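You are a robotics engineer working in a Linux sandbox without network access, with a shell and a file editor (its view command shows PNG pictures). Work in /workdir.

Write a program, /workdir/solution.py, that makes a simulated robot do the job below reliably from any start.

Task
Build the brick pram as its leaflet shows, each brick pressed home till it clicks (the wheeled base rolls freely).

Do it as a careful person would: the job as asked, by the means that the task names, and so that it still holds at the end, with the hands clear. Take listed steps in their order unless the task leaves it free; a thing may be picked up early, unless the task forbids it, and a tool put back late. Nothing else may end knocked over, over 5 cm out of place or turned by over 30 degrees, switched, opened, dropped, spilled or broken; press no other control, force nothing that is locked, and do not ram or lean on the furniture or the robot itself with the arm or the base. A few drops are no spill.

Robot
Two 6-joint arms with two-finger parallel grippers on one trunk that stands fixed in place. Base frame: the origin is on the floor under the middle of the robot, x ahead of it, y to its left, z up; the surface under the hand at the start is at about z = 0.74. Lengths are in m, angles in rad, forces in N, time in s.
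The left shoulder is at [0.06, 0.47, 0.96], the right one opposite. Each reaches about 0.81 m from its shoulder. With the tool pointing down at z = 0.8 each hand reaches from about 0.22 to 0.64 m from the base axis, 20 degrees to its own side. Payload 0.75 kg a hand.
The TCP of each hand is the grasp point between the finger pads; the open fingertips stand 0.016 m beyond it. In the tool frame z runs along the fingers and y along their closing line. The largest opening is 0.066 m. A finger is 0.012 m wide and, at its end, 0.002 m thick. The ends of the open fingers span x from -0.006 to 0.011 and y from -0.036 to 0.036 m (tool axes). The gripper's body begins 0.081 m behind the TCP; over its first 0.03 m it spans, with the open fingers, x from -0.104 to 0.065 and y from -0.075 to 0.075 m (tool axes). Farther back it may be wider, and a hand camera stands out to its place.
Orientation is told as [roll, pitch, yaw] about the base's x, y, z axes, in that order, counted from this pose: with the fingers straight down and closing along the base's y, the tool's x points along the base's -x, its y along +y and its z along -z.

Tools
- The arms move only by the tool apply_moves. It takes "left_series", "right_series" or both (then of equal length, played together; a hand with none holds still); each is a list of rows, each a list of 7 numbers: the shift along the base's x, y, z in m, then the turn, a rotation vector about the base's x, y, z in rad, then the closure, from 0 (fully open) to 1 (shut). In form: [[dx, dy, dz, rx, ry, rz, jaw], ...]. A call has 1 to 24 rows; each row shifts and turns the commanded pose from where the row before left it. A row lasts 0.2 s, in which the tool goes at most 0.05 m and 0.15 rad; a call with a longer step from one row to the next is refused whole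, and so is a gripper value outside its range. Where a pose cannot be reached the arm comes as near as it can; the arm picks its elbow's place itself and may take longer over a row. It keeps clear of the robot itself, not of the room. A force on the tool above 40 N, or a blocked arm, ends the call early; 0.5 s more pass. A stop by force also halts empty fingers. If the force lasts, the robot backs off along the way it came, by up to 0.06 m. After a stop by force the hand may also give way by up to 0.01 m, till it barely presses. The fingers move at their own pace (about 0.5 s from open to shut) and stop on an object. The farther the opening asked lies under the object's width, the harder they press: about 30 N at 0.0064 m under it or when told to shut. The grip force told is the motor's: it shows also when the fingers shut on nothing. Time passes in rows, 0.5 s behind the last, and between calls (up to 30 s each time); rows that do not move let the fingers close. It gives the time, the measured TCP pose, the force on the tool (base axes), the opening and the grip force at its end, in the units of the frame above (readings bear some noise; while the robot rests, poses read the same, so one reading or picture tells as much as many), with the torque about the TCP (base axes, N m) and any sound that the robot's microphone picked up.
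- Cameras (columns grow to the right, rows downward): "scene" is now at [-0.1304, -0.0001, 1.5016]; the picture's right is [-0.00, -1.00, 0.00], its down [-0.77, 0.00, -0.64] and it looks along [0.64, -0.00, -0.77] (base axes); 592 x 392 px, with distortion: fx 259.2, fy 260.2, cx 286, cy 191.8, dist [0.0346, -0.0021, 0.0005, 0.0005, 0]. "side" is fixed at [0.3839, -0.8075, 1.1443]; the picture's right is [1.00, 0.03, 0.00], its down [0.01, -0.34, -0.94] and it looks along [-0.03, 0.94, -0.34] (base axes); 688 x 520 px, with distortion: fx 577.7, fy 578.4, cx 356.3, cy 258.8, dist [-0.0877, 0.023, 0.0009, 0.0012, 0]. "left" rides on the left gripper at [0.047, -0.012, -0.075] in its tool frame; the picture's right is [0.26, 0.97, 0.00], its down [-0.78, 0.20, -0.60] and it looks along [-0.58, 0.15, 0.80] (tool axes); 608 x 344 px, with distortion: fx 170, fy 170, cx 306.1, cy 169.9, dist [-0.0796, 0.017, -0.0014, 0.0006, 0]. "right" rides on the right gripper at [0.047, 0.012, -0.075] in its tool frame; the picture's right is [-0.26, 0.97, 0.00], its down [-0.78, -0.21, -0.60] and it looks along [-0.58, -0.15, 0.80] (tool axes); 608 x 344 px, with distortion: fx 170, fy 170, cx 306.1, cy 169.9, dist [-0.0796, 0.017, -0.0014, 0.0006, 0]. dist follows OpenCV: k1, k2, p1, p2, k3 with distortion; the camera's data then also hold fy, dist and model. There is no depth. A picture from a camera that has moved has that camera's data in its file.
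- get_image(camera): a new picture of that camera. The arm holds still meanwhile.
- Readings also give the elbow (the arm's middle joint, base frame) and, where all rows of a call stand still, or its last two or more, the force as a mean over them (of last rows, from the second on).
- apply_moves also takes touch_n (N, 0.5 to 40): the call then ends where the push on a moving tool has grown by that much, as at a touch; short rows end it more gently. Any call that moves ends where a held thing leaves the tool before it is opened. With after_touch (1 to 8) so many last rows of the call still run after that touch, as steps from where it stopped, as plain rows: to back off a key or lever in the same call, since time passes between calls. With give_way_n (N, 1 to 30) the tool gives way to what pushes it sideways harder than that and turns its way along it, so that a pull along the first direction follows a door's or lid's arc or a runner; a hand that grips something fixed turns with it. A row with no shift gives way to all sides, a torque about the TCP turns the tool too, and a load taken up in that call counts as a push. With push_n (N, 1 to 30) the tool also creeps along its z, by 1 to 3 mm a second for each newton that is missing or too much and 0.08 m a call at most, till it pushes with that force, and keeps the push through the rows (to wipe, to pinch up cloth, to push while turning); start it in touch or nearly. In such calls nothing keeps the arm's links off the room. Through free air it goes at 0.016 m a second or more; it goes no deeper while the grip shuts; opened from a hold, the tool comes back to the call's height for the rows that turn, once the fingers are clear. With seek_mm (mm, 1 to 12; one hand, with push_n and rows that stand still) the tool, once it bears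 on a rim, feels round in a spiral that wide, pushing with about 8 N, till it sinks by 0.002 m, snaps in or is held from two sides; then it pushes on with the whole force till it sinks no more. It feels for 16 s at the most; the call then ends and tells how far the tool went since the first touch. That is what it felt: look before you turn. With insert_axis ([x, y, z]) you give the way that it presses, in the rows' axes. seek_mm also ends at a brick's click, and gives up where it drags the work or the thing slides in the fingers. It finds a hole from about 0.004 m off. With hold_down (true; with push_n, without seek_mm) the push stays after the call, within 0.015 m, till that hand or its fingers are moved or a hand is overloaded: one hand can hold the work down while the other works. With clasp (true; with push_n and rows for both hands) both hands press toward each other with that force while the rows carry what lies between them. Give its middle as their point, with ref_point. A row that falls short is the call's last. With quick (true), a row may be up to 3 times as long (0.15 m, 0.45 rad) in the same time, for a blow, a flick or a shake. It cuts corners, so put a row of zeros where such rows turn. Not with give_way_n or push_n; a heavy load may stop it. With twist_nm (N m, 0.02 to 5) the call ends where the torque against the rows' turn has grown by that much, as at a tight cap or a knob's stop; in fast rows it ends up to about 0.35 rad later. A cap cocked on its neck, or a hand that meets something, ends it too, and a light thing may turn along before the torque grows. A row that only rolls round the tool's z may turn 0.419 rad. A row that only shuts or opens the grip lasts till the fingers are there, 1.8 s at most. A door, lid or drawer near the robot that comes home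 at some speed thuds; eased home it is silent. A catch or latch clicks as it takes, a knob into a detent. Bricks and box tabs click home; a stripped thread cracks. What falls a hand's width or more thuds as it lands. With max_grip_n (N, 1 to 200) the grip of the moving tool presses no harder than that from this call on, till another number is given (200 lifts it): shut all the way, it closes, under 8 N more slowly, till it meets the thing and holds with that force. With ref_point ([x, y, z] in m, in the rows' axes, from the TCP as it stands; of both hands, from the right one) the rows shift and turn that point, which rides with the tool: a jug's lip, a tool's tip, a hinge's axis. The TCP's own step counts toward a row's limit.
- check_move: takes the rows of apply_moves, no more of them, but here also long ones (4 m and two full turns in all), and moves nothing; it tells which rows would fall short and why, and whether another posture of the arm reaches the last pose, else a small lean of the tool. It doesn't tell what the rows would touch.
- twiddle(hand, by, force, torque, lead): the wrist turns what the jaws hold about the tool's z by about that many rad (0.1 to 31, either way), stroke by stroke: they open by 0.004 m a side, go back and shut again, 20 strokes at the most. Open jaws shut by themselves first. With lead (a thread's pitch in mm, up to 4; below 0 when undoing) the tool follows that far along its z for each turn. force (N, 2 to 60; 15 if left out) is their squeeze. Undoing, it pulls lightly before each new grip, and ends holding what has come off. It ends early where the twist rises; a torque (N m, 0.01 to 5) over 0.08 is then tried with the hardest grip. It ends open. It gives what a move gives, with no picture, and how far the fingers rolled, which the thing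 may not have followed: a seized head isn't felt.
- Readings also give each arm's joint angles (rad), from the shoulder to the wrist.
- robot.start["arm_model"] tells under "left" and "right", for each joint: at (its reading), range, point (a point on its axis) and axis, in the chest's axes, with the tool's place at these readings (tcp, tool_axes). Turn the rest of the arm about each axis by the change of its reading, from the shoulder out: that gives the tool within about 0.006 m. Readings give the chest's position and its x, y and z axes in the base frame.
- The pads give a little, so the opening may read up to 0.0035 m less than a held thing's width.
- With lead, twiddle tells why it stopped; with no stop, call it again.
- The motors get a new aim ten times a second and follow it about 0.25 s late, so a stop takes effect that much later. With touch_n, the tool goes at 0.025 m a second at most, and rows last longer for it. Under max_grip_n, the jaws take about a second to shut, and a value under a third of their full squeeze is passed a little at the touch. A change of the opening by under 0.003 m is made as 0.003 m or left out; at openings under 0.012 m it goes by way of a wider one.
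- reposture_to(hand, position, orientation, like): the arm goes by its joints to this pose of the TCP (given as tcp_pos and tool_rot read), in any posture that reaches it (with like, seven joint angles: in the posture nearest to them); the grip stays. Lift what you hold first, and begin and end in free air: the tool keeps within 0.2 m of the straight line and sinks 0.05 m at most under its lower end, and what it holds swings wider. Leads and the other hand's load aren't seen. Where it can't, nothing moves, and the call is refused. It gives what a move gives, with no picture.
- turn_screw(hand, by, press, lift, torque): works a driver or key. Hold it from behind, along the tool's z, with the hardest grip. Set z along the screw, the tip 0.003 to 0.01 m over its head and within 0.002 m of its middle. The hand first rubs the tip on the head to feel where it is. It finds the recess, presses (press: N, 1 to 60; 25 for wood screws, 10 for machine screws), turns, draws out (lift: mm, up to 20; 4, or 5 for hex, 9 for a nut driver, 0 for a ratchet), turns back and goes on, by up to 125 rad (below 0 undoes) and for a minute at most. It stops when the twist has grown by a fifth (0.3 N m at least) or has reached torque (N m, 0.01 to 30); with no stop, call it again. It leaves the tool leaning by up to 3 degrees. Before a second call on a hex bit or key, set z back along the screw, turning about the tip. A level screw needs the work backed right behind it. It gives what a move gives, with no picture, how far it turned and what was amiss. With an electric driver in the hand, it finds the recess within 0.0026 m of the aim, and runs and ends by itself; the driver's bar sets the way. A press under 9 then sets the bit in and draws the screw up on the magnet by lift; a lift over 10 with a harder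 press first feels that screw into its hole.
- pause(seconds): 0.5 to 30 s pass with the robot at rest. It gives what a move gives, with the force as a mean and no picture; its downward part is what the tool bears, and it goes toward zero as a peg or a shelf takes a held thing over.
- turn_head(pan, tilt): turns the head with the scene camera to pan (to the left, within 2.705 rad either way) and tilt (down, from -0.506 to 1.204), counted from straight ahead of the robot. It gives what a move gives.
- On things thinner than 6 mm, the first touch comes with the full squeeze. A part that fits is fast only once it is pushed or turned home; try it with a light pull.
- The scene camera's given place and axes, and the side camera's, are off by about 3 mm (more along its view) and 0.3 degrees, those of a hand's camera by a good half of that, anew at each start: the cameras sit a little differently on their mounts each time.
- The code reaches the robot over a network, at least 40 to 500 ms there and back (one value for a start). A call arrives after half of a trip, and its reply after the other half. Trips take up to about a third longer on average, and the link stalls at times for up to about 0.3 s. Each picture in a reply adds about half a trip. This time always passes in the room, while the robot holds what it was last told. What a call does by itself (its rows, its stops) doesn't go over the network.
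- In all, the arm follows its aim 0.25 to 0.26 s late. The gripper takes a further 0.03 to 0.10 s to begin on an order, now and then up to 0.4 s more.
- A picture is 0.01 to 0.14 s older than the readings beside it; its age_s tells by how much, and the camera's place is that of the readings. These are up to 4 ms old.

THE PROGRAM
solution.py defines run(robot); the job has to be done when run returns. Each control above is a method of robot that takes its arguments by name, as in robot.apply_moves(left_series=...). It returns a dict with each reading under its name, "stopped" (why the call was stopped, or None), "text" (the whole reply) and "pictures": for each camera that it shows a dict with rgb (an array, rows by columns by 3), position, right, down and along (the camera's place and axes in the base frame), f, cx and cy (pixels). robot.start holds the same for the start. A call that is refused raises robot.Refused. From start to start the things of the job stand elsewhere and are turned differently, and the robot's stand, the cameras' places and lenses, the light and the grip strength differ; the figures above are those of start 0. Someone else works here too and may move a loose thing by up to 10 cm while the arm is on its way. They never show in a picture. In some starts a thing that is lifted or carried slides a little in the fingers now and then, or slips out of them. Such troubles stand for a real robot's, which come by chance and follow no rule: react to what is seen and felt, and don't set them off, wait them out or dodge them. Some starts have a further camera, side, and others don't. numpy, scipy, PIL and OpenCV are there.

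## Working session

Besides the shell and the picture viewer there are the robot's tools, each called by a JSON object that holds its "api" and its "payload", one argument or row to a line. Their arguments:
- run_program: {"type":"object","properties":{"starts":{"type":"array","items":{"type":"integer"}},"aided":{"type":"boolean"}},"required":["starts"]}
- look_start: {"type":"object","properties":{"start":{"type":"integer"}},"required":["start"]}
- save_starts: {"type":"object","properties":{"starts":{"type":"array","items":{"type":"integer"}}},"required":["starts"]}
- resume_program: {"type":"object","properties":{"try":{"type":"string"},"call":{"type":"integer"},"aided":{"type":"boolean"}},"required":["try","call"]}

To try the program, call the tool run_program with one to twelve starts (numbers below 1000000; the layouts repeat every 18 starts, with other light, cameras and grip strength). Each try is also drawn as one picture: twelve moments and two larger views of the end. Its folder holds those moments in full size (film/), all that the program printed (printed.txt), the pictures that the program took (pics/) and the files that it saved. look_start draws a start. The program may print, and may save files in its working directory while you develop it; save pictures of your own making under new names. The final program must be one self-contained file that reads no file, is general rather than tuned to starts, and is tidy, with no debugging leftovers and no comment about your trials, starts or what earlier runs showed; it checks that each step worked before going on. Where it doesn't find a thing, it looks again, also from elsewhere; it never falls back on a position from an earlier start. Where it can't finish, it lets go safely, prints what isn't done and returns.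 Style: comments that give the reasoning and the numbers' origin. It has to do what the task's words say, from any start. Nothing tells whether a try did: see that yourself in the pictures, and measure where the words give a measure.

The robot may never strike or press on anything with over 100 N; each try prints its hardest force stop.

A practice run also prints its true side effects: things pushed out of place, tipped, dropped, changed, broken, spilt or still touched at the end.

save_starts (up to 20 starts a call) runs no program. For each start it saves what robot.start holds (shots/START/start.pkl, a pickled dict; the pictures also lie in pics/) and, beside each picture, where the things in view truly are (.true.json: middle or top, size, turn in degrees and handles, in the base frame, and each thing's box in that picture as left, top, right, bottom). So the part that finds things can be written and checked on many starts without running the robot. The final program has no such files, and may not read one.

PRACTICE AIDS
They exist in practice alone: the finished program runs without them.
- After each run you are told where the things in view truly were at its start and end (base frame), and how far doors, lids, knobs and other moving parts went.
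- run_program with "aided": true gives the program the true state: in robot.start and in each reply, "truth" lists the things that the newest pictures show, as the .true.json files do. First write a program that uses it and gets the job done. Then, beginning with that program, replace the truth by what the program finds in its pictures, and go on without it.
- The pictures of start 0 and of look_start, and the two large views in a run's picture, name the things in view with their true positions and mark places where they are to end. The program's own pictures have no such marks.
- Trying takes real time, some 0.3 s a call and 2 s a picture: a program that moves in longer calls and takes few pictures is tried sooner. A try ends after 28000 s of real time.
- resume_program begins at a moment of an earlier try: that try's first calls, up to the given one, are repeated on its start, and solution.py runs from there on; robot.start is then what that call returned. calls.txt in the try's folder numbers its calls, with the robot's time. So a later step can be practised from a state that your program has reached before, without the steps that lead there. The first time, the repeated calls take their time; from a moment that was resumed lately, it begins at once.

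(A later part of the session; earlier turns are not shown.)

View /workdir/tmp/a.png

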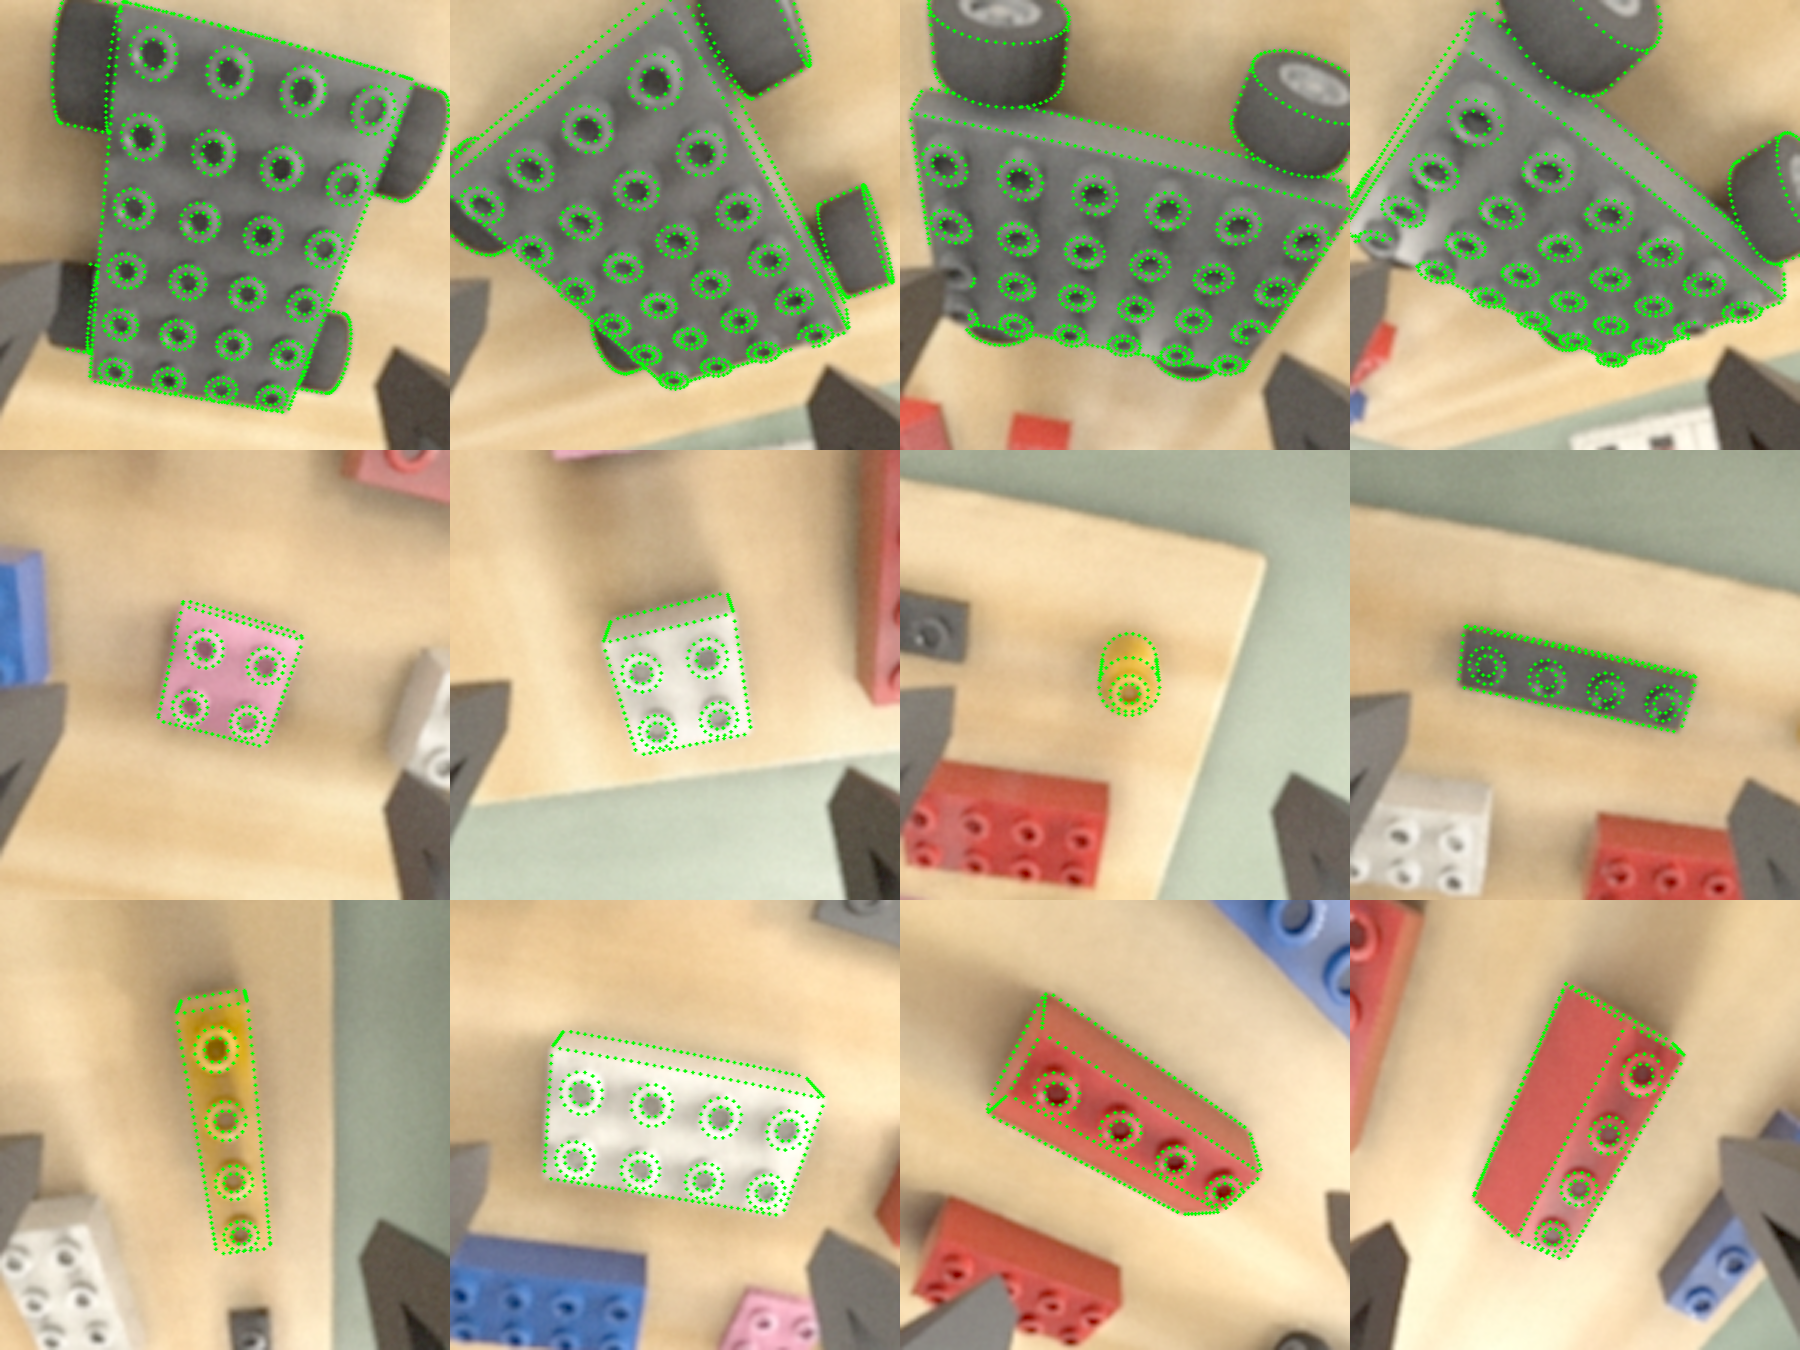

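```bash
cd /workdir; ls -la . tmp runs; cat tmp/kin.py; cat tmp/arm.py
```

```text
.:
total 36
drwxr-xr-x  7 agent agent 4096 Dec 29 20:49 .
drwxr-xr-x 22 root  root  4096 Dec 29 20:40 ..
drwxr-xr-x  2 agent agent 4096 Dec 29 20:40 pics
drwxr-xr-x 14 agent agent 4096 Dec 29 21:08 runs
drwxr-xr-x 20 agent agent 4096 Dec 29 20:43 shots
-rw-r--r--  1 agent agent 1760 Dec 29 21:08 solution.py
drwxr-xr-x  3 agent agent 4096 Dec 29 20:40 start0
drwxr-xr-x  3 agent agent 4096 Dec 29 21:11 tmp

runs:
total 56
drwxr-xr-x 14 agent agent 4096 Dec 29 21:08 .
drwxr-xr-x  7 agent agent 4096 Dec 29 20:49 ..
drwxr-xr-x  3 agent agent 4096 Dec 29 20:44 002_start10
drwxr-xr-x  4 agent agent 4096 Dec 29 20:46 003_start0
drwxr-xr-x  4 agent agent 4096 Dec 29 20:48 004_start0
drwxr-xr-x  4 agent agent 4096 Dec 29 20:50 005_start0
drwxr-xr-x  4 agent agent 4096 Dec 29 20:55 006_start0
drwxr-xr-x  4 agent agent 4096 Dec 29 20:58 007_start0
drwxr-xr-x  4 agent agent 4096 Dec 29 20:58 007_start1
drwxr-xr-x  4 agent agent 4096 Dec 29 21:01 008_start0
drwxr-xr-x  3 agent agent 4096 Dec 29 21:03 009_start0
drwxr-xr-x  4 agent agent 4096 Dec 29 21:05 010_start0
drwxr-xr-x  4 agent agent 4096 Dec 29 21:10 011_start0
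drwxr-xr-x  4 agent agent 4096 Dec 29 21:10 011_start7

tmp:
total 7216
drwxr-xr-x 3 agent agent    4096 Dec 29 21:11 .
drwxr-xr-x 7 agent agent    4096 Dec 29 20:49 ..
drwxr-xr-x 2 agent agent    4096 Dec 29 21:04 __pycache__
-rw-r--r-- 1 agent agent 2692100 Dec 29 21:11 a.png
-rw-r--r-- 1 agent agent     813 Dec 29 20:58 an.py
-rw-r--r-- 1 agent agent    2419 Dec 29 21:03 arm.py
-rw-r--r-- 1 agent agent 4633541 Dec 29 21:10 b.png
-rw-r--r-- 1 agent agent    2266 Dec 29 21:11 cal.py
-rw-r--r-- 1 agent agent     616 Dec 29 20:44 geo.py
-rw-r--r-- 1 agent agent    1585 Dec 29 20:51 kin.py
-rw-r--r-- 1 agent agent    1069 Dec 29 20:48 lf.py
-rw-r--r-- 1 agent agent     646 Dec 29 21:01 sheet.py
-rw-r--r-- 1 agent agent    1349 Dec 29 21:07 t1.py
-rw-r--r-- 1 agent agent   10319 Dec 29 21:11 vis.py
import numpy as np
from scipy.spatial.transform import Rotation as Rot
R0=np.diag([-1.,1,-1])
def toolR(rpy): return Rot.from_euler('xyz',rpy).as_matrix()@R0
def rot(v):
    v=np.asarray(v,float); a=np.linalg.norm(v)
    if a<1e-12: return np.eye(3)
    k=v/a; Kx=np.array([[0,-k[2],k[1]],[k[2],0,-k[0]],[-k[1],k[0],0]])
    return np.eye(3)+np.sin(a)*Kx+(1-np.cos(a))*Kx@Kx
def logR(R): return Rot.from_matrix(R).as_rotvec()
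USE=[0,1,3,4,5,6]
class Kin:
    def __init__(s,st,h):
        m=st['arm_model'][h]; c=np.array(st['chest position'])
        s.q0=np.array(m['at'])[USE]; s.pt=np.array(m['point'])[USE]+c
        s.ax=np.array(m['axis'])[USE]; s.ax/=np.linalg.norm(s.ax,axis=1)[:,None]
        s.p0=np.array(m['tcp'])+c; U,_,V=np.linalg.svd(np.array(m['tool_axes']).T); s.R0=U@V
        s.rng=np.array(m['range'])[USE]
    def fk(s,q):
        R=np.eye(3);t=np.zeros(3);ax=[];pt=[]
        for i in range(6):
            ax.append(R@s.ax[i]);pt.append(R@s.pt[i]+t)
            Ri=rot(s.ax[i]*(q[i]-s.q0[i])); t=R@(s.pt[i]-Ri@s.pt[i])+t; R=R@Ri
        p=R@s.p0+t; ax=np.array(ax); pt=np.array(pt)
        return p,R@s.R0,np.vstack([np.cross(ax,p-pt).T,ax.T]),pt
    def ik(s,p,R,q):
        q=np.array(q,float)
        for _ in range(50):
            pp,RR,J,_=s.fk(q); e=np.r_[p-pp,logR(R@RR.T)]
            if np.abs(e).max()<1e-7: break
            d=np.linalg.solve(J.T@J+1e-7*np.eye(6),J.T@e); q+=d*min(1,0.3/np.abs(d).max())
        return q
    def read(s,r,h):
        return s.ik(np.array(r[h+'_tcp_pos']),toolR(r[h+'_tool_rot']),np.array(r[h+'_joint angles'])[USE])
import pickle,time
from kin import *
np.set_printoptions(precision=1,suppress=True,linewidth=200)
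LAG=np.array([[.003,-.007,-.002,.003,.005,.004],[-.003,-.046,-.011,-.003,-.004,-.004]])
def yawR(y): return rot([0,0,y])@R0
class Arm:
    def __init__(s,robot,h,log):
        s.robot=robot;s.h=h;s.k=Kin(robot.start,h);s.log=log
        s.take(robot.start); s.aim=s.q.copy(); s.jaw=0.; s.lag=LAG.copy()
    def take(s,r):
        s.r=r;h=s.h;s.p=np.array(r[h+'_tcp_pos']);s.R=toolR(r[h+'_tool_rot']);s.q=s.k.read(r,h)
    def send(s,rows,**kw):
        for i in range(0,len(rows),24):
            r=s.robot.apply_moves(**{s.h+'_series':rows[i:i+24]},**kw); s.take(r); s.log.append(('move',s.h,r))
            ex=[l for l in r['text'].split('\n') if not l.startswith(('left_','right_','chest','head','clock','left joints','right joints'))]
            if ex: print('   !!',ex)
            if r['stopped']: s.aim=s.q.copy(); break
        return r
    def goq(s,q,v=0.04,hold=0,n=1,**kw):
        p,R=s.k.fk(q)[:2]; p0,Ra=s.k.fk(s.aim)[:2]; rv=logR(R@Ra.T); d=p-p0
        n=int(max(n,np.ceil(max(np.linalg.norm(d)/v,np.linalg.norm(rv)/0.14))))
        s.aim=q.copy()
        return s.send([list(d/n)+list(rv/n)+[s.jaw]]*n+[[0]*6+[s.jaw]]*hold,**kw)
    def ik(s,p,R):
        q=s.q.copy(); rv=logR(R@s.R.T)
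        for t in np.linspace(0,1,6)[1:]: q=s.k.ik(s.p+t*(p-s.p),rot(rv*t)@s.R,q)
        return q
    def go(s,p,R,tol=None,n=6,v=0.04,**kw):
        p=np.array(p,float); qt=s.ik(p,R)
        for i in range(n):
            e=qt-s.q; side=(e<0).astype(int); L=s.lag[side,range(6)]
            act=np.abs(e)>np.array([.0007,.002,.001,.002,.002,.003])
            s.goq(np.where(act,qt+L,s.aim),v=v,**kw)
            if s.r['stopped']: break
            e2=qt-s.q
            if np.abs(e).max()<0.1: s.lag[side,range(6)]+=np.where(act,0.5*e2,0)
            d=(s.p-p)*1e3
            if tol is None or (np.hypot(*d[:2])<tol and abs(d[2])<2*tol): break
        if tol: print('   go',i+1,d,logR(s.R@R.T)*57.3)
    def grip(s,c,n=4,**kw):
        s.jaw=c; return s.send([[0]*6+[c]]*n,**kw)
    def pic(s,cam=None,tag=''):
        r=s.robot.get_image(camera=cam or s.h); s.log.append(('pic',tag,r)); return r
def thing(r,name,near):
    T=[t for t in r['truth'] if t['name']==name]
    return min(T,key=lambda t:np.linalg.norm(np.array(t['centre'])[:2]-near[:2]))
def show(t): return t['centre'],t.get('yaw'),t.get('tilt')
```

```bash
cd /workdir; cat tmp/vis.py; cat solution.py
```

```text
import numpy as np, cv2
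from kin import rot, logR
PITCH,BRICK,PLATE=0.016,0.0192,0.0064
STUD_R,HOLE_R,STUD_H,GAP=0.0046,0.0028,0.004,0.0002
DECK=0.032
def pose(R=np.eye(3),p=(0,0,0)):
    T=np.eye(4);T[:3,:3]=R;T[:3,3]=p;return T
def inv(T): return pose(T[:3,:3].T,-T[:3,:3].T@T[:3,3])
def app(T,P): return P@T[:3,:3].T+T[:3,3]
def nudge(T,d): return T@pose(rot(d[3:]),d[:3])
def diff(A,B):
    D=inv(A)@B; return np.r_[D[:3,3],logR(D[:3,:3])]
class View:
    def __init__(s,pic):
        s.rgb=np.asarray(pic['rgb']); s.h,s.w=s.rgb.shape[:2]
        U,_,V=np.linalg.svd(np.array([pic['right'],pic['down'],pic['along']],float).T)
        s.T=pose(U@V,pic['position'])
        s.f=np.array([pic['f'],pic.get('fy',pic['f'])]); s.c=np.array([pic['cx'],pic['cy']])
        s.dist=np.array(pic.get('dist',[0]*5),float)
        s.img=s.rgb.astype(np.float32)
    def project(s,P):
        z=np.maximum(P[...,2],1e-3); x,y=P[...,0]/z,P[...,1]/z; k1,k2,p1,p2,k3=s.dist
        r=np.minimum(x*x+y*y,6.); g=1+r*(k1+r*(k2+r*k3))
        return np.stack([x*g+2*p1*x*y+p2*(r+2*x*x),y*g+p1*(r+2*y*y)+2*p2*x*y],-1)*s.f+s.c
    def rays(s,uv):
        K=np.array([[s.f[0],0,s.c[0]],[0,s.f[1],s.c[1]],[0,0,1]])
        x=cv2.undistortPointsIter(np.asarray(uv,float).reshape(-1,1,2),K,s.dist,None,None,(3,30,1e-4))[:,0]
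        return np.c_[x,np.ones(len(x))]
def sample(img,uv):
    sh=uv.shape[:-1]; m=uv.reshape(-1,sh[-1],2).astype(np.float32)
    return cv2.remap(img,m[...,0],m[...,1],cv2.INTER_LINEAR,borderMode=cv2.BORDER_REPLICATE).reshape(*sh,-1)
class Shape:
    """convex prisms, cylinders"""
    def __init__(s): s.lines=[];s.hulls=[];s.cyls=[]
    def prism(s,prof,ly,T):
        A=app(T,np.array([[x,-ly/2,z] for x,z in prof])); B=app(T,np.array([[x,ly/2,z] for x,z in prof])); n=len(prof)
        for i in range(n): s.lines+=[(A[i],A[(i+1)%n]),(B[i],B[(i+1)%n]),(A[i],B[i])]
        s.hull(np.vstack([A,B]))
    def hull(s,V):
        from scipy.spatial import ConvexHull
        s.hulls.append(np.unique(ConvexHull(V).equations.round(7),axis=0))
    def cyl(s,c,ax,r,h,kind): s.cyls.append((np.array(c,float),np.array(ax,float),r,h,kind))
D=dict(gap=0.0002,brick=0.0192,plate=0.0064,sr=0.0046,hr=0.0028,sh=0.004,deck=0.0096,wx=0.033,wy=0.0335,ww=0.0115,wr=0.0135,wz=0.018,lip=0.004,sl=0.0,rr=0.0078,bx=0.,by=0.)
def brick(nx,ny,h,T=np.eye(4),s=None,kind='box',ex=0,ey=0):
    s=s or Shape(); a,b=nx*PITCH/2-D['gap']+ex,ny*PITCH-2*D['gap']+2*ey
    if kind=='round': s.cyl(T[:3,3],T[:3,2],D['rr'],h,'round')
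    elif kind=='slope': s.prism([(-a,0),(a,0),(a,D['lip']),(D['sl'],h),(-a,h)],b,T)
    else: s.prism([(-a,0),(a,0),(a,h),(-a,h)],b,T)
    for i in range(1 if kind=='slope' else nx):
        for j in range(ny): s.cyl(app(T,np.array([(i-(nx-1)/2)*PITCH,(j-(ny-1)/2)*PITCH,h])),T[:3,2],D['sr'],D['sh'],'stud')
    return s
def base(s=None):
    s=brick(6,4,D['deck'],pose(p=(0,0,-D['deck'])),s,ex=D['bx'],ey=D['by'])
    for x in(-1,1):
        for y in(-1,1): s.cyl([x*D['wx'],y*D['wy'],-D['wz']],[0,y,0],D['wr'],D['ww'],'wheel')
    return s
def shape_of(name):
    if 'base' in name: return base()
    h=D['plate'] if 'plate' in name else D['brick']
    if 'round' in name: return brick(1,1,h,kind='round')
    if 'slope' in name: return brick(2,4,h,kind='slope')
    return brick(*{'two-by-four':(2,4),'two-by-two':(2,2),'one-by-four':(1,4)}[name.split()[1]],h)
def true_pose(t):
    n=t['name']; y=t['yaw']-(0 if 'base' in n or 'slope' in n else 90)
    return pose(rot([0,0,np.radians(y)]),np.array(t['centre'])+[0,0,DECK-0.018 if 'base' in n else -0.0052 if 'plate' in n else -0.0116])
def hidden(s,eye,P,eps=0.0003):
    D=eye-P; L=np.linalg.norm(D,axis=1); D=D/L[:,None]; out=np.zeros(len(P),bool)
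    for E in s.hulls:
        a=P@E[:,:3].T+E[:,3]+5e-5; b=D@E[:,:3].T; b=np.where(np.abs(b)<1e-9,1e-9,b); t=-a/b
        lo=np.maximum(np.where(b<0,t,-9).max(1),eps); hi=np.minimum(np.where(b>0,t,9).min(1),L)
        out|=hi>lo
    if s.cyls:
        C,A,r,h=[np.array([c[i] for c in s.cyls]) for i in range(4)]
        O=P[:,None]-C; oa=(O*A).sum(-1); da=D@A.T; da=np.where(np.abs(da)<1e-9,1e-9,da)
        qa=1-da**2+1e-12; qb=np.einsum('nkj,nj->nk',O,D)-oa*da; qc=(O*O).sum(-1)-oa**2-(r-1e-4)**2
        disc=qb**2-qa*qc; sq=np.sqrt(np.maximum(disc,0)); t0,t1=(5e-5-oa)/da,(h-5e-5-oa)/da
        lo=np.maximum(np.maximum((-qb-sq)/qa,np.minimum(t0,t1)),eps); hi=np.minimum((-qb+sq)/qa,np.maximum(t0,t1))
        out|=((disc>0)&(hi>lo)).any(1)
    return out
def edges(s,eye,step,raw=False):
    P,Tn,G,Kd=[],[],[],[]; cnt=[0]
    def add(p,t,k,per):
        g=np.arange(len(p))*max(1,round(len(p)/per))//len(p)
        P.append(p);Tn.append(np.broadcast_to(t,p.shape));G.append(cnt[0]+g);Kd.append(np.full(len(p),k)); cnt[0]+=g[-1]+1
    def line(a,b,k):
        L=np.linalg.norm(b-a); n=max(1,int(L/step)-1); add(a+(b-a)*((np.arange(n)+1)/(n+1))[:,None],(b-a)/L,k,6)
    for a,b in s.lines: line(a,b,0)
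    for c,ax,r,h,kind in s.cyls:
        u=eye-c; u-=ax*(u@ax); d=np.linalg.norm(u); u/=d; v=np.cross(ax,u)
        def ring(rr,z,k,per):
            n=max(10,int(2*np.pi*rr/step)); a=(np.arange(n)+.5)[:,None]*2*np.pi/n
            add(c+ax*z+rr*(np.cos(a)*u+np.sin(a)*v),np.cos(a)*v-np.sin(a)*u,k,per)
        if kind=='stud': ring(r,h,1,99); ring(D['hr'],h,2,99)
        else:
            ring(r,0,3,4); ring(r,h,3,4)
            if d>r:
                for sg in(-1,1):
                    o=c+r*(u*r/d+sg*v*np.sqrt(1-(r/d)**2)); line(o,o+ax*h,3)
    P,Tn,G,Kd=map(np.concatenate,(P,Tn,G,Kd))
    if raw: return P
    ok=~hidden(s,eye,P)
    return P[ok],Tn[ok],G[ok],Kd[ok]
def draw(view,items,box,z=5,gam=0.6):
    x0,y0,x1,y1=box
    im=(255*(cv2.resize(view.rgb[y0:y1,x0:x1,::-1],None,fx=z,fy=z,interpolation=cv2.INTER_CUBIC)/255.)**gam).astype(np.uint8)
    for uv,col in items:
        for p in (uv-[x0,y0]+0.5)*z-0.5: cv2.circle(im,(int(round(p[0]*4)),int(round(p[1]*4))),5,col,-1,cv2.LINE_AA,2)
    return im

def outline(view,s,T,others,mask):
    eye=inv(T)[:3,3]; P,Tn,G,Kd=edges(s,eye,2.0*np.linalg.norm(eye)/view.f[0]); Pc=app(T,P); ok=np.ones(len(P),bool)
    for o,To in others: Ti=inv(To); ok&=~hidden(o,Ti[:3,3],app(Ti,Pc))
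    uv=view.project(Pc); ok&=(uv>3).all(1)&(uv[:,0]<view.w-4)&(uv[:,1]<view.h-4)
    if mask is not None: ok&=sample(mask,uv[None])[0,:,0]<0.1
    P,Tn,G,Kd,uv=P[ok],Tn[ok],G[ok],Kd[ok],uv[ok]
    t=view.project(app(T,P+1e-4*Tn))-uv; t/=np.linalg.norm(t,axis=1)[:,None]+1e-12; n=np.c_[-t[:,1],t[:,0]]
    J=np.stack([(view.project(app(nudge(T,np.eye(6)[k]*1e-5),P))-uv)/1e-5 for k in range(6)],2)
    return P,uv,t,n,J,np.unique(G,return_inverse=True)[1],Kd
def grads(view):
    if not hasattr(view,'g'):
        b=cv2.GaussianBlur(view.img,(0,0),0.6)
        view.g=[cv2.Sobel(b,cv2.CV_32F,1,0)/8,cv2.Sobel(b,cv2.CV_32F,0,1)/8]
    return view.g
def across(view,uv,n):
    gx,gy=grads(view); return sample(gx,uv)*n[...,:1]+sample(gy,uv)*n[...,1:]
def sat(g,c): return g/(g+c)
RNG=np.random.default_rng(0)
def search(view,s,T,sig,others=(),mask=None,rg=12,T0=None,n=3000):
    from scipy.ndimage import gaussian_filter1d as gf
    P,uv,t,nn,J,G,Kd=outline(view,s,T,others,mask); sig=np.array(sig); e0=np.zeros(6) if T0 is None else diff(T,T0)
    S=np.arange(-rg,rg+.01,0.5); M=(G==np.arange(G.max()+1)[:,None]).astype(np.float32); cnt=M.sum(1); M/=cnt[:,None]
    kd=(M@Kd).round(); L=(kd==0)|(kd==3); Jn=M[L]@np.einsum('ni,nik->nk',nn,J)
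    g=across(view,uv[:,None]+S[None,:,None]*nn[:,None],nn[:,None])
    g=np.linalg.norm((M[L]@g.reshape(len(uv),-1)).reshape(L.sum(),-1,3),axis=2)
    g=np.maximum(0,g-0.8*gf(g,4,axis=1,mode='nearest')); A=sat(g,2.5)*cnt[L,None]
    R=kd==2; sel=R[G]; S2=np.arange(-rg,rg+.01,1.); m=len(S2)
    if R.any():
        grid=np.stack(np.meshgrid(S2,S2),-1).reshape(-1,2)
        g=across(view,uv[sel][:,None]+grid[None],nn[sel][:,None])
        g=np.linalg.norm((M[R][:,sel]@g.reshape(sel.sum(),-1)).reshape(R.sum(),-1,3),axis=2)
        B=(sat(g,10.)*cnt[R,None]).reshape(-1,m,m); Jr=(M[R]@J.reshape(len(J),-1)).reshape(-1,2,6)
    def score(D,sm):
        a=gf(A,2*sm,axis=1); i=np.clip(np.rint((D@Jn.T+rg)*2),0,len(S)-1).astype(int)
        sc=a[np.arange(len(a)),i].sum(1)
        if R.any():
            b=gf(gf(B,sm,axis=1),sm,axis=2); i=np.clip(np.rint(np.einsum('dk,gik->dgi',D,Jr)+rg),0,m-1).astype(int)
            sc=sc+b[np.arange(len(b)),i[...,1],i[...,0]].sum(1)
        return sc-1.0*(((D-e0)/sig)**2).sum(1)
    H=(Jn*cnt[L,None]).T@Jn/cnt[L].sum()
    D=e0+RNG.normal(size=(n*3,6))*sig
    for sm,k in ((2.,150),(1.6,100),(1.3,60),(1.,40),(0.8,20),(0.6,10),(0.4,5),(0.4,1)):
        sc=score(D,sm); o=np.argsort(-sc)[:k]; top=D[o]
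        C=np.linalg.cholesky(np.linalg.inv(H/(0.45*sm)**2+np.diag(4/sig**2)))
        D=np.vstack([top,top[RNG.integers(k,size=n)]+RNG.normal(size=(n,6))@C.T])
    return nudge(T,top[0]),sc[o[0]]
def fit(view,s,T,sig,others=(),mask=None,ranges=(2.5,1.5,1.5),kw=(1,0.3,0.5,0.5),T0=None):
    T0=T if T0 is None else T0; Wp=np.diag(1/np.array(sig)**2)
    for rg in ranges:
        P,uv,t,n,J,G,Kd=outline(view,s,T,others,mask); J=np.einsum('ni,nik->nk',n,J)
        S=np.arange(-rg-1.5,rg+1.51,0.5)
        pr=sum(sample(view.img,uv[:,None]+S[None,:,None]*n[:,None]+a*t[:,None]) for a in(-1,0,1))/3
        g=pr[:,3:]+pr[:,2:-1]-pr[:,1:-2]-pr[:,:-3]; Sg=(S[3:]+S[:-3])/2
        g=np.linalg.norm(g,axis=2)/2
        pk=(g[:,1:-1]>=g[:,:-2])&(g[:,1:-1]>g[:,2:])
        den=g[:,:-2]-2*g[:,1:-1]+g[:,2:]; off=Sg[1:-1]+0.25*(g[:,:-2]-g[:,2:])/np.minimum(den,-1e-6)
        st=np.where(pk,g[:,1:-1]**2/(g[:,1:-1]**2+12**2),0)
        d=np.zeros(6); e0=diff(T,T0)
        for sg in (rg*0.6,rg*0.45,rg*0.33,rg*0.33):
            r=off-(J@d)[:,None]; w=st*np.exp(-0.5*np.minimum((r/sg)**2,50)); tot=w.sum(1)
            m=(w*off).sum(1)/(tot+1e-9); W=tot/np.maximum(tot,1)*np.array(kw)[Kd]
            A=(J*W[:,None]).T@J/max(1.,sg*2)**2
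            d=np.linalg.solve(A+Wp,(J*W[:,None]).T@m/max(1.,sg*2)**2+Wp@e0)
        T=nudge(T,d)
    return T,dict(J=J,m=m,Tl=nudge(T,-d),uv=view.project(app(T,P)),W=W,res=m-J@d,Kd=Kd,G=G,P=P,n=n,cov=np.linalg.inv(A+Wp))
def locate(view,s,T0,sig,others=(),mask=None):
    T,sc=search(view,s,T0,sig,others,mask,14)
    T,sc=search(view,s,T,sig,others,mask,14,T0=T0)
    T,info=fit(view,s,T,sig,others,mask,T0=T0); info['sc']=sc
    return T,info
import sys; sys.path.insert(0,'/workdir/tmp')
from arm import *
def run(robot):
    log=[]; a=Arm(robot,'left',log); b=Arm(robot,'right',log); st=robot.start
    def look(a,c,yaw,pitch,d,tag):
        R=rot([0,0,np.radians(yaw)])@rot([0,-np.radians(pitch),0])@R0
        p=np.array(c)-R[:,2]*d
        a.go(p,R); a.pic(tag=tag)
    try:
        b.go([0.3,-0.3,1.0],R0)
        t=thing(st,'dark grey wheeled base',np.array([.4,.0])); c=np.array(t['centre'])+[0,0,0.014]
        a.go([0.36,0.05,0.9],R0)
        for yaw,pitch,d in((0,0,0.05),(0,20,0.05),(-45,25,0.05),(-45,0,0.045),(-90,25,0.05),(-90,0,0.07),(-90,0,0.035),(-60,35,0.05)):
            look(a,c,yaw,pitch,d,'base')
        a.go([0.35,0.2,0.9],R0)
        for name,near in(('pink two-by-two building plate',[.4,.3]),('white two-by-two brick',[.4,.3]),('yellow round brick',[.3,.4]),('black one-by-four building plate',[.3,.3]),('yellow one-by-four brick',[.3,.2]),('white two-by-four brick',[.3,.2])):
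            c=np.array(thing(st,name,np.array(near))['centre']); c[2]=0.77
            for yaw,pitch,d in((0,0,0.04),(70,0,0.04)): look(a,c,yaw,pitch,d,name)
        a.go([0.42,0.3,0.9],R0)
        for j in (0,0.25,0.5,0.75,1): a.grip(j); a.pic(tag='fingers')
        a.go([0.3,0.35,1.0],R0)
        b.go([0.35,-0.15,0.9],R0)
        c=np.array(thing(st,'red two-by-four sloped brick',np.array([.3,-.2]))['centre']); c[2]=0.77
        for yaw,pitch,d in((0,0,0.04),(50,20,0.04),(90,20,0.04),(130,0,0.04),(180,0,0.04)): look(b,c,yaw,pitch,d,'red two-by-four sloped brick')
        b.go([0.5,-0.25,0.88],R0)
        for j in (0,0.25,0.5,0.75,1): b.grip(j); b.pic(tag='fingers')
        b.go([0.3,-0.35,1.0],R0)
        b.pic('scene')
    finally:
        pickle.dump((st,log),open('log.pkl','wb'))
```

```bash
cd /workdir; ls start0/pics runs/011_start0 runs/011_start0/pics | head -80; cat tmp/sheet.py; cat tmp/cal.py; cat runs/008_start0/printed.txt | head -80
```

```text
runs/011_start0:
calls.txt
film
film.png
log.pkl
pics
printed.txt
solution.py

runs/011_start0/pics:
000_left.json
000_left.png
000_right.json
000_right.png
000_scene.json
000_scene.png
000_side.json
000_side.png
005_left.json
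005_left.png
007_left.json
007_left.png
009_left.json
009_left.png
012_left.json
012_left.png
014_left.json
014_left.png
017_left.json
017_left.png
019_left.json
019_left.png
022_left.json
022_left.png
025_left.json
025_left.png
028_left.json
028_left.png
031_left.json
031_left.png
033_left.json
033_left.png
036_left.json
036_left.png
038_left.json
038_left.png
041_left.json
041_left.png
043_left.json
043_left.png
046_left.json
046_left.png
048_left.json
048_left.png
051_left.json
051_left.png
053_left.json
053_left.png
057_left.json
057_left.png
059_left.json
059_left.png
062_left.json
062_left.png
064_left.json
064_left.png
066_left.json
066_left.png
072_right.json
072_right.png
074_right.json
074_right.png
077_right.json
077_right.png
079_right.json
079_right.png
082_right.json
082_right.png
085_right.json
085_right.png
import sys,glob,cv2,numpy as np
run=sys.argv[1] if len(sys.argv)>1 and sys.argv[1]!='-' else sorted(glob.glob('runs/*'))[-1]
pat=sys.argv[2] if len(sys.argv)>2 else '*'
a,b=(int(sys.argv[3]),int(sys.argv[4])) if len(sys.argv)>4 else (0,12)
F=[f for f in sorted(glob.glob(run+'/pics/'+pat+'.png'),key=lambda f:int(f.split('/')[-1].split('_')[0])) if '/000_' not in f][a:b]
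ims=[]
for f in F:
    im=cv2.imread(f); im=cv2.resize(im,(608,344)); cv2.putText(im,f.split('/')[-1],(5,20),0,0.6,(0,255,255),2); ims.append(im)
while len(ims)%3: ims.append(ims[0]*0)
cv2.imwrite('tmp/a.png',np.vstack([np.hstack(ims[i:i+3]) for i in range(0,len(ims),3)]))
import sys,pickle,glob,time; sys.path.insert(0,'/workdir/tmp')
from vis import *
import vis
np.set_printoptions(precision=2,suppress=True,linewidth=200)
items=[]
for run in ('011_start0','011_start7'):
    st,log=pickle.load(open(f'runs/{run}/log.pkl','rb'))
    for l in log:
        if l[0]!='pic' or l[1] in('','fingers'): continue
        h=list(l[2]['pictures'])[0]; v=View(l[2]['pictures'][h])
        mask=np.zeros((v.h,v.w),np.float32)
        cv2.fillPoly(mask,[np.array([[0,95],[130,118],[262,110],[258,140],[180,300],[140,344],[0,344]]),np.array([[355,138],[608,215],[608,344],[395,344],[355,170]])],1)
        if h=='right': mask=mask[:,::-1].copy()
        name='dark grey wheeled base' if l[1]=='base' else l[1]
        C=[inv(v.T)@true_pose(t) for t in l[2]['truth'] if t['name']==name]
        T=min(C,key=lambda T:np.linalg.norm(T[:3,3]))
        T1,info=locate(v,shape_of(name),T,[.005]*3+[.06]*3,mask=mask)
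        items.append([v,name,T1,mask,T])
keys=list(D)
for it in range(6):
    H=np.eye(len(keys))/0.001**2; b=np.zeros(len(keys)); ims=[]
    for item in items:
        v,name,T,mask,T0=item; s=shape_of(name)
        T1,f=fit(v,s,T,[.005]*3+[.06]*3,mask=mask,ranges=(2.5,1.5) if it<3 else (1.5,1.5),T0=T0); item[2]=T1
        Tl=f['Tl']; eye=inv(Tl)[:3,3]; step=2.0*np.linalg.norm(eye)/v.f[0]
        P0=edges(s,eye,step,True); idx=np.argmin(((f['P'][:,None]-P0)**2).sum(-1),1); JD=[]
        for k in keys:
            D[k]+=1e-7; P1=edges(shape_of(name),eye,step,True); D[k]-=1e-7
            JD.append(((v.project(app(Tl,P1[idx]))-v.project(app(Tl,P0[idx])))*f['n']).sum(1)/1e-7 if len(P1)==len(P0) else np.zeros(len(idx)))
        JD=np.array(JD).T; W=f['W'][:,None]; J=f['J']; A=f['cov']; X=(J*W).T@JD
        H+=(JD*W).T@JD-X.T@A@X; b+=(JD*W).T@f['res']
        c=f['uv'].mean(0).astype(int); x0=np.clip(c[0]-75,0,608-150); y0=np.clip(c[1]-75,0,344-150)
        ims.append(draw(v,[(f['uv'],(0,255,0))],(x0,y0,x0+150,y0+150),z=3))
    d=np.linalg.solve(H,b)
    for k,x in zip(keys,d): D[k]+=x*1.3
    print({k:round(float(D[k])*1e3,2) for k in keys})
print(np.sqrt(np.diag(np.linalg.inv(H)))*1e3)
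sel=[0,2,4,7,8,11,12,14,17,18,21,23]
cv2.imwrite('tmp/a.png',np.vstack([np.hstack([ims[i] for i in sel[k*4:k*4+4]]) for k in range(3)]))
   go 4 [-0.3 -0.1  2.8] [ 0.2 -0.2  0. ]
   go 3 [-0.6 -0.5  0. ] [ 0.  -0.2  0. ]
   go 1 [ 0.  -0.8  0.9] [ 0.  -0.1  0. ]
   go 6 [ 0.   0.  -0.4] [-0.   0.2 -0.1]
0.0308 29.9
([0.391, 0.215, 0.761], 94.0, 0)
[392.5 212.5 850.6] ([0.394, 0.214, 0.839], 94.0, 1)
   go 6 [ 1.2  2.4 -5.4] [ 0.7 -0.3 -0.3]
[417.2  25.4 834.6] ([0.419, 0.027, 0.822], 93.0, 2)
   go 6 [0.8 0.2 2.1] [-0.1  0.1  0.1]
[415.   21.6 827.1] ([0.417, 0.023, 0.815], 92.0, 2)
   go 6 [ 0.2 -0.5  2.7] [-0.1 -0.2 -0. ]
[414.2  21.1 817.7] ([0.416, 0.023, 0.805], 92.0, 2)
   go 3 [ 0.4 -0.2  0.2] [-0.1  0.1  0. ]
[414.6  20.9 815.2] ([0.416, 0.022, 0.802], 92.0, 2)
0 51 [414.7  20.8 816. ] [2.49, -3.52, -1.42] ([0.416, 0.022, 0.803], 92.0, 2) ([0.416, 0.023, 0.767], 2.0, 0)
1 52 [415.7  23.  809.8] [-2.04, 2.19, 1.7] ([0.417, 0.024, 0.797], 91.0, 2) ([0.416, 0.023, 0.767], 2.0, 0)
2 53 [414.9  20.7 810.1] [-4.55, 6.68, 0.43] ([0.417, 0.022, 0.797], 92.0, 2) ([0.416, 0.023, 0.767], 2.0, 0)
3 54 [415.9  20.7 809.8] [3.92, -5.54, 9.86] ([0.418, 0.022, 0.797], 91.0, 2) ([0.417, 0.023, 0.767], 2.0, 0)
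4 55 [416.4  20.7 809.8] [2.54, -3.47, 10.98] ([0.418, 0.022, 0.797], 91.0, 2) ([0.417, 0.023, 0.767], 2.0, 0)
5 56 [416.8  20.8 809.7] [4.35, -4.53, 13.8] ([0.418, 0.022, 0.797], 91.0, 2) ([0.418, 0.023, 0.767], 2.0, 0)
6 57 [416.5  20.8 809.6] [1.85, -1.14, 15.02] ([0.418, 0.022, 0.797], 91.0, 2) ([0.417, 0.023, 0.767], 2.0, 0)
7 58 [417.9  20.7 809.6] [-2.7, 7.16, 16.55] ([0.42, 0.022, 0.797], 91.0, 2) ([0.419, 0.023, 0.767], 2.0, 0)
8 59 [419.6  20.7 809.4] [2.93, 0.77, 23.72] ([0.421, 0.022, 0.797], 91.0, 2) ([0.42, 0.023, 0.767], 2.0, 0)
9 60 [419.2  20.3 808.4] [-2.74, 7.09, 24.89] ([0.421, 0.022, 0.797], 91.0, 0) ([0.42, 0.023, 0.767], 2.0, 0)
10 61 [420.5  20.2 807.9] [2.61, 2.31, 34.19] ([0.422, 0.022, 0.797], 91.0, 0) ([0.421, 0.023, 0.767], 2.0, 0)
```

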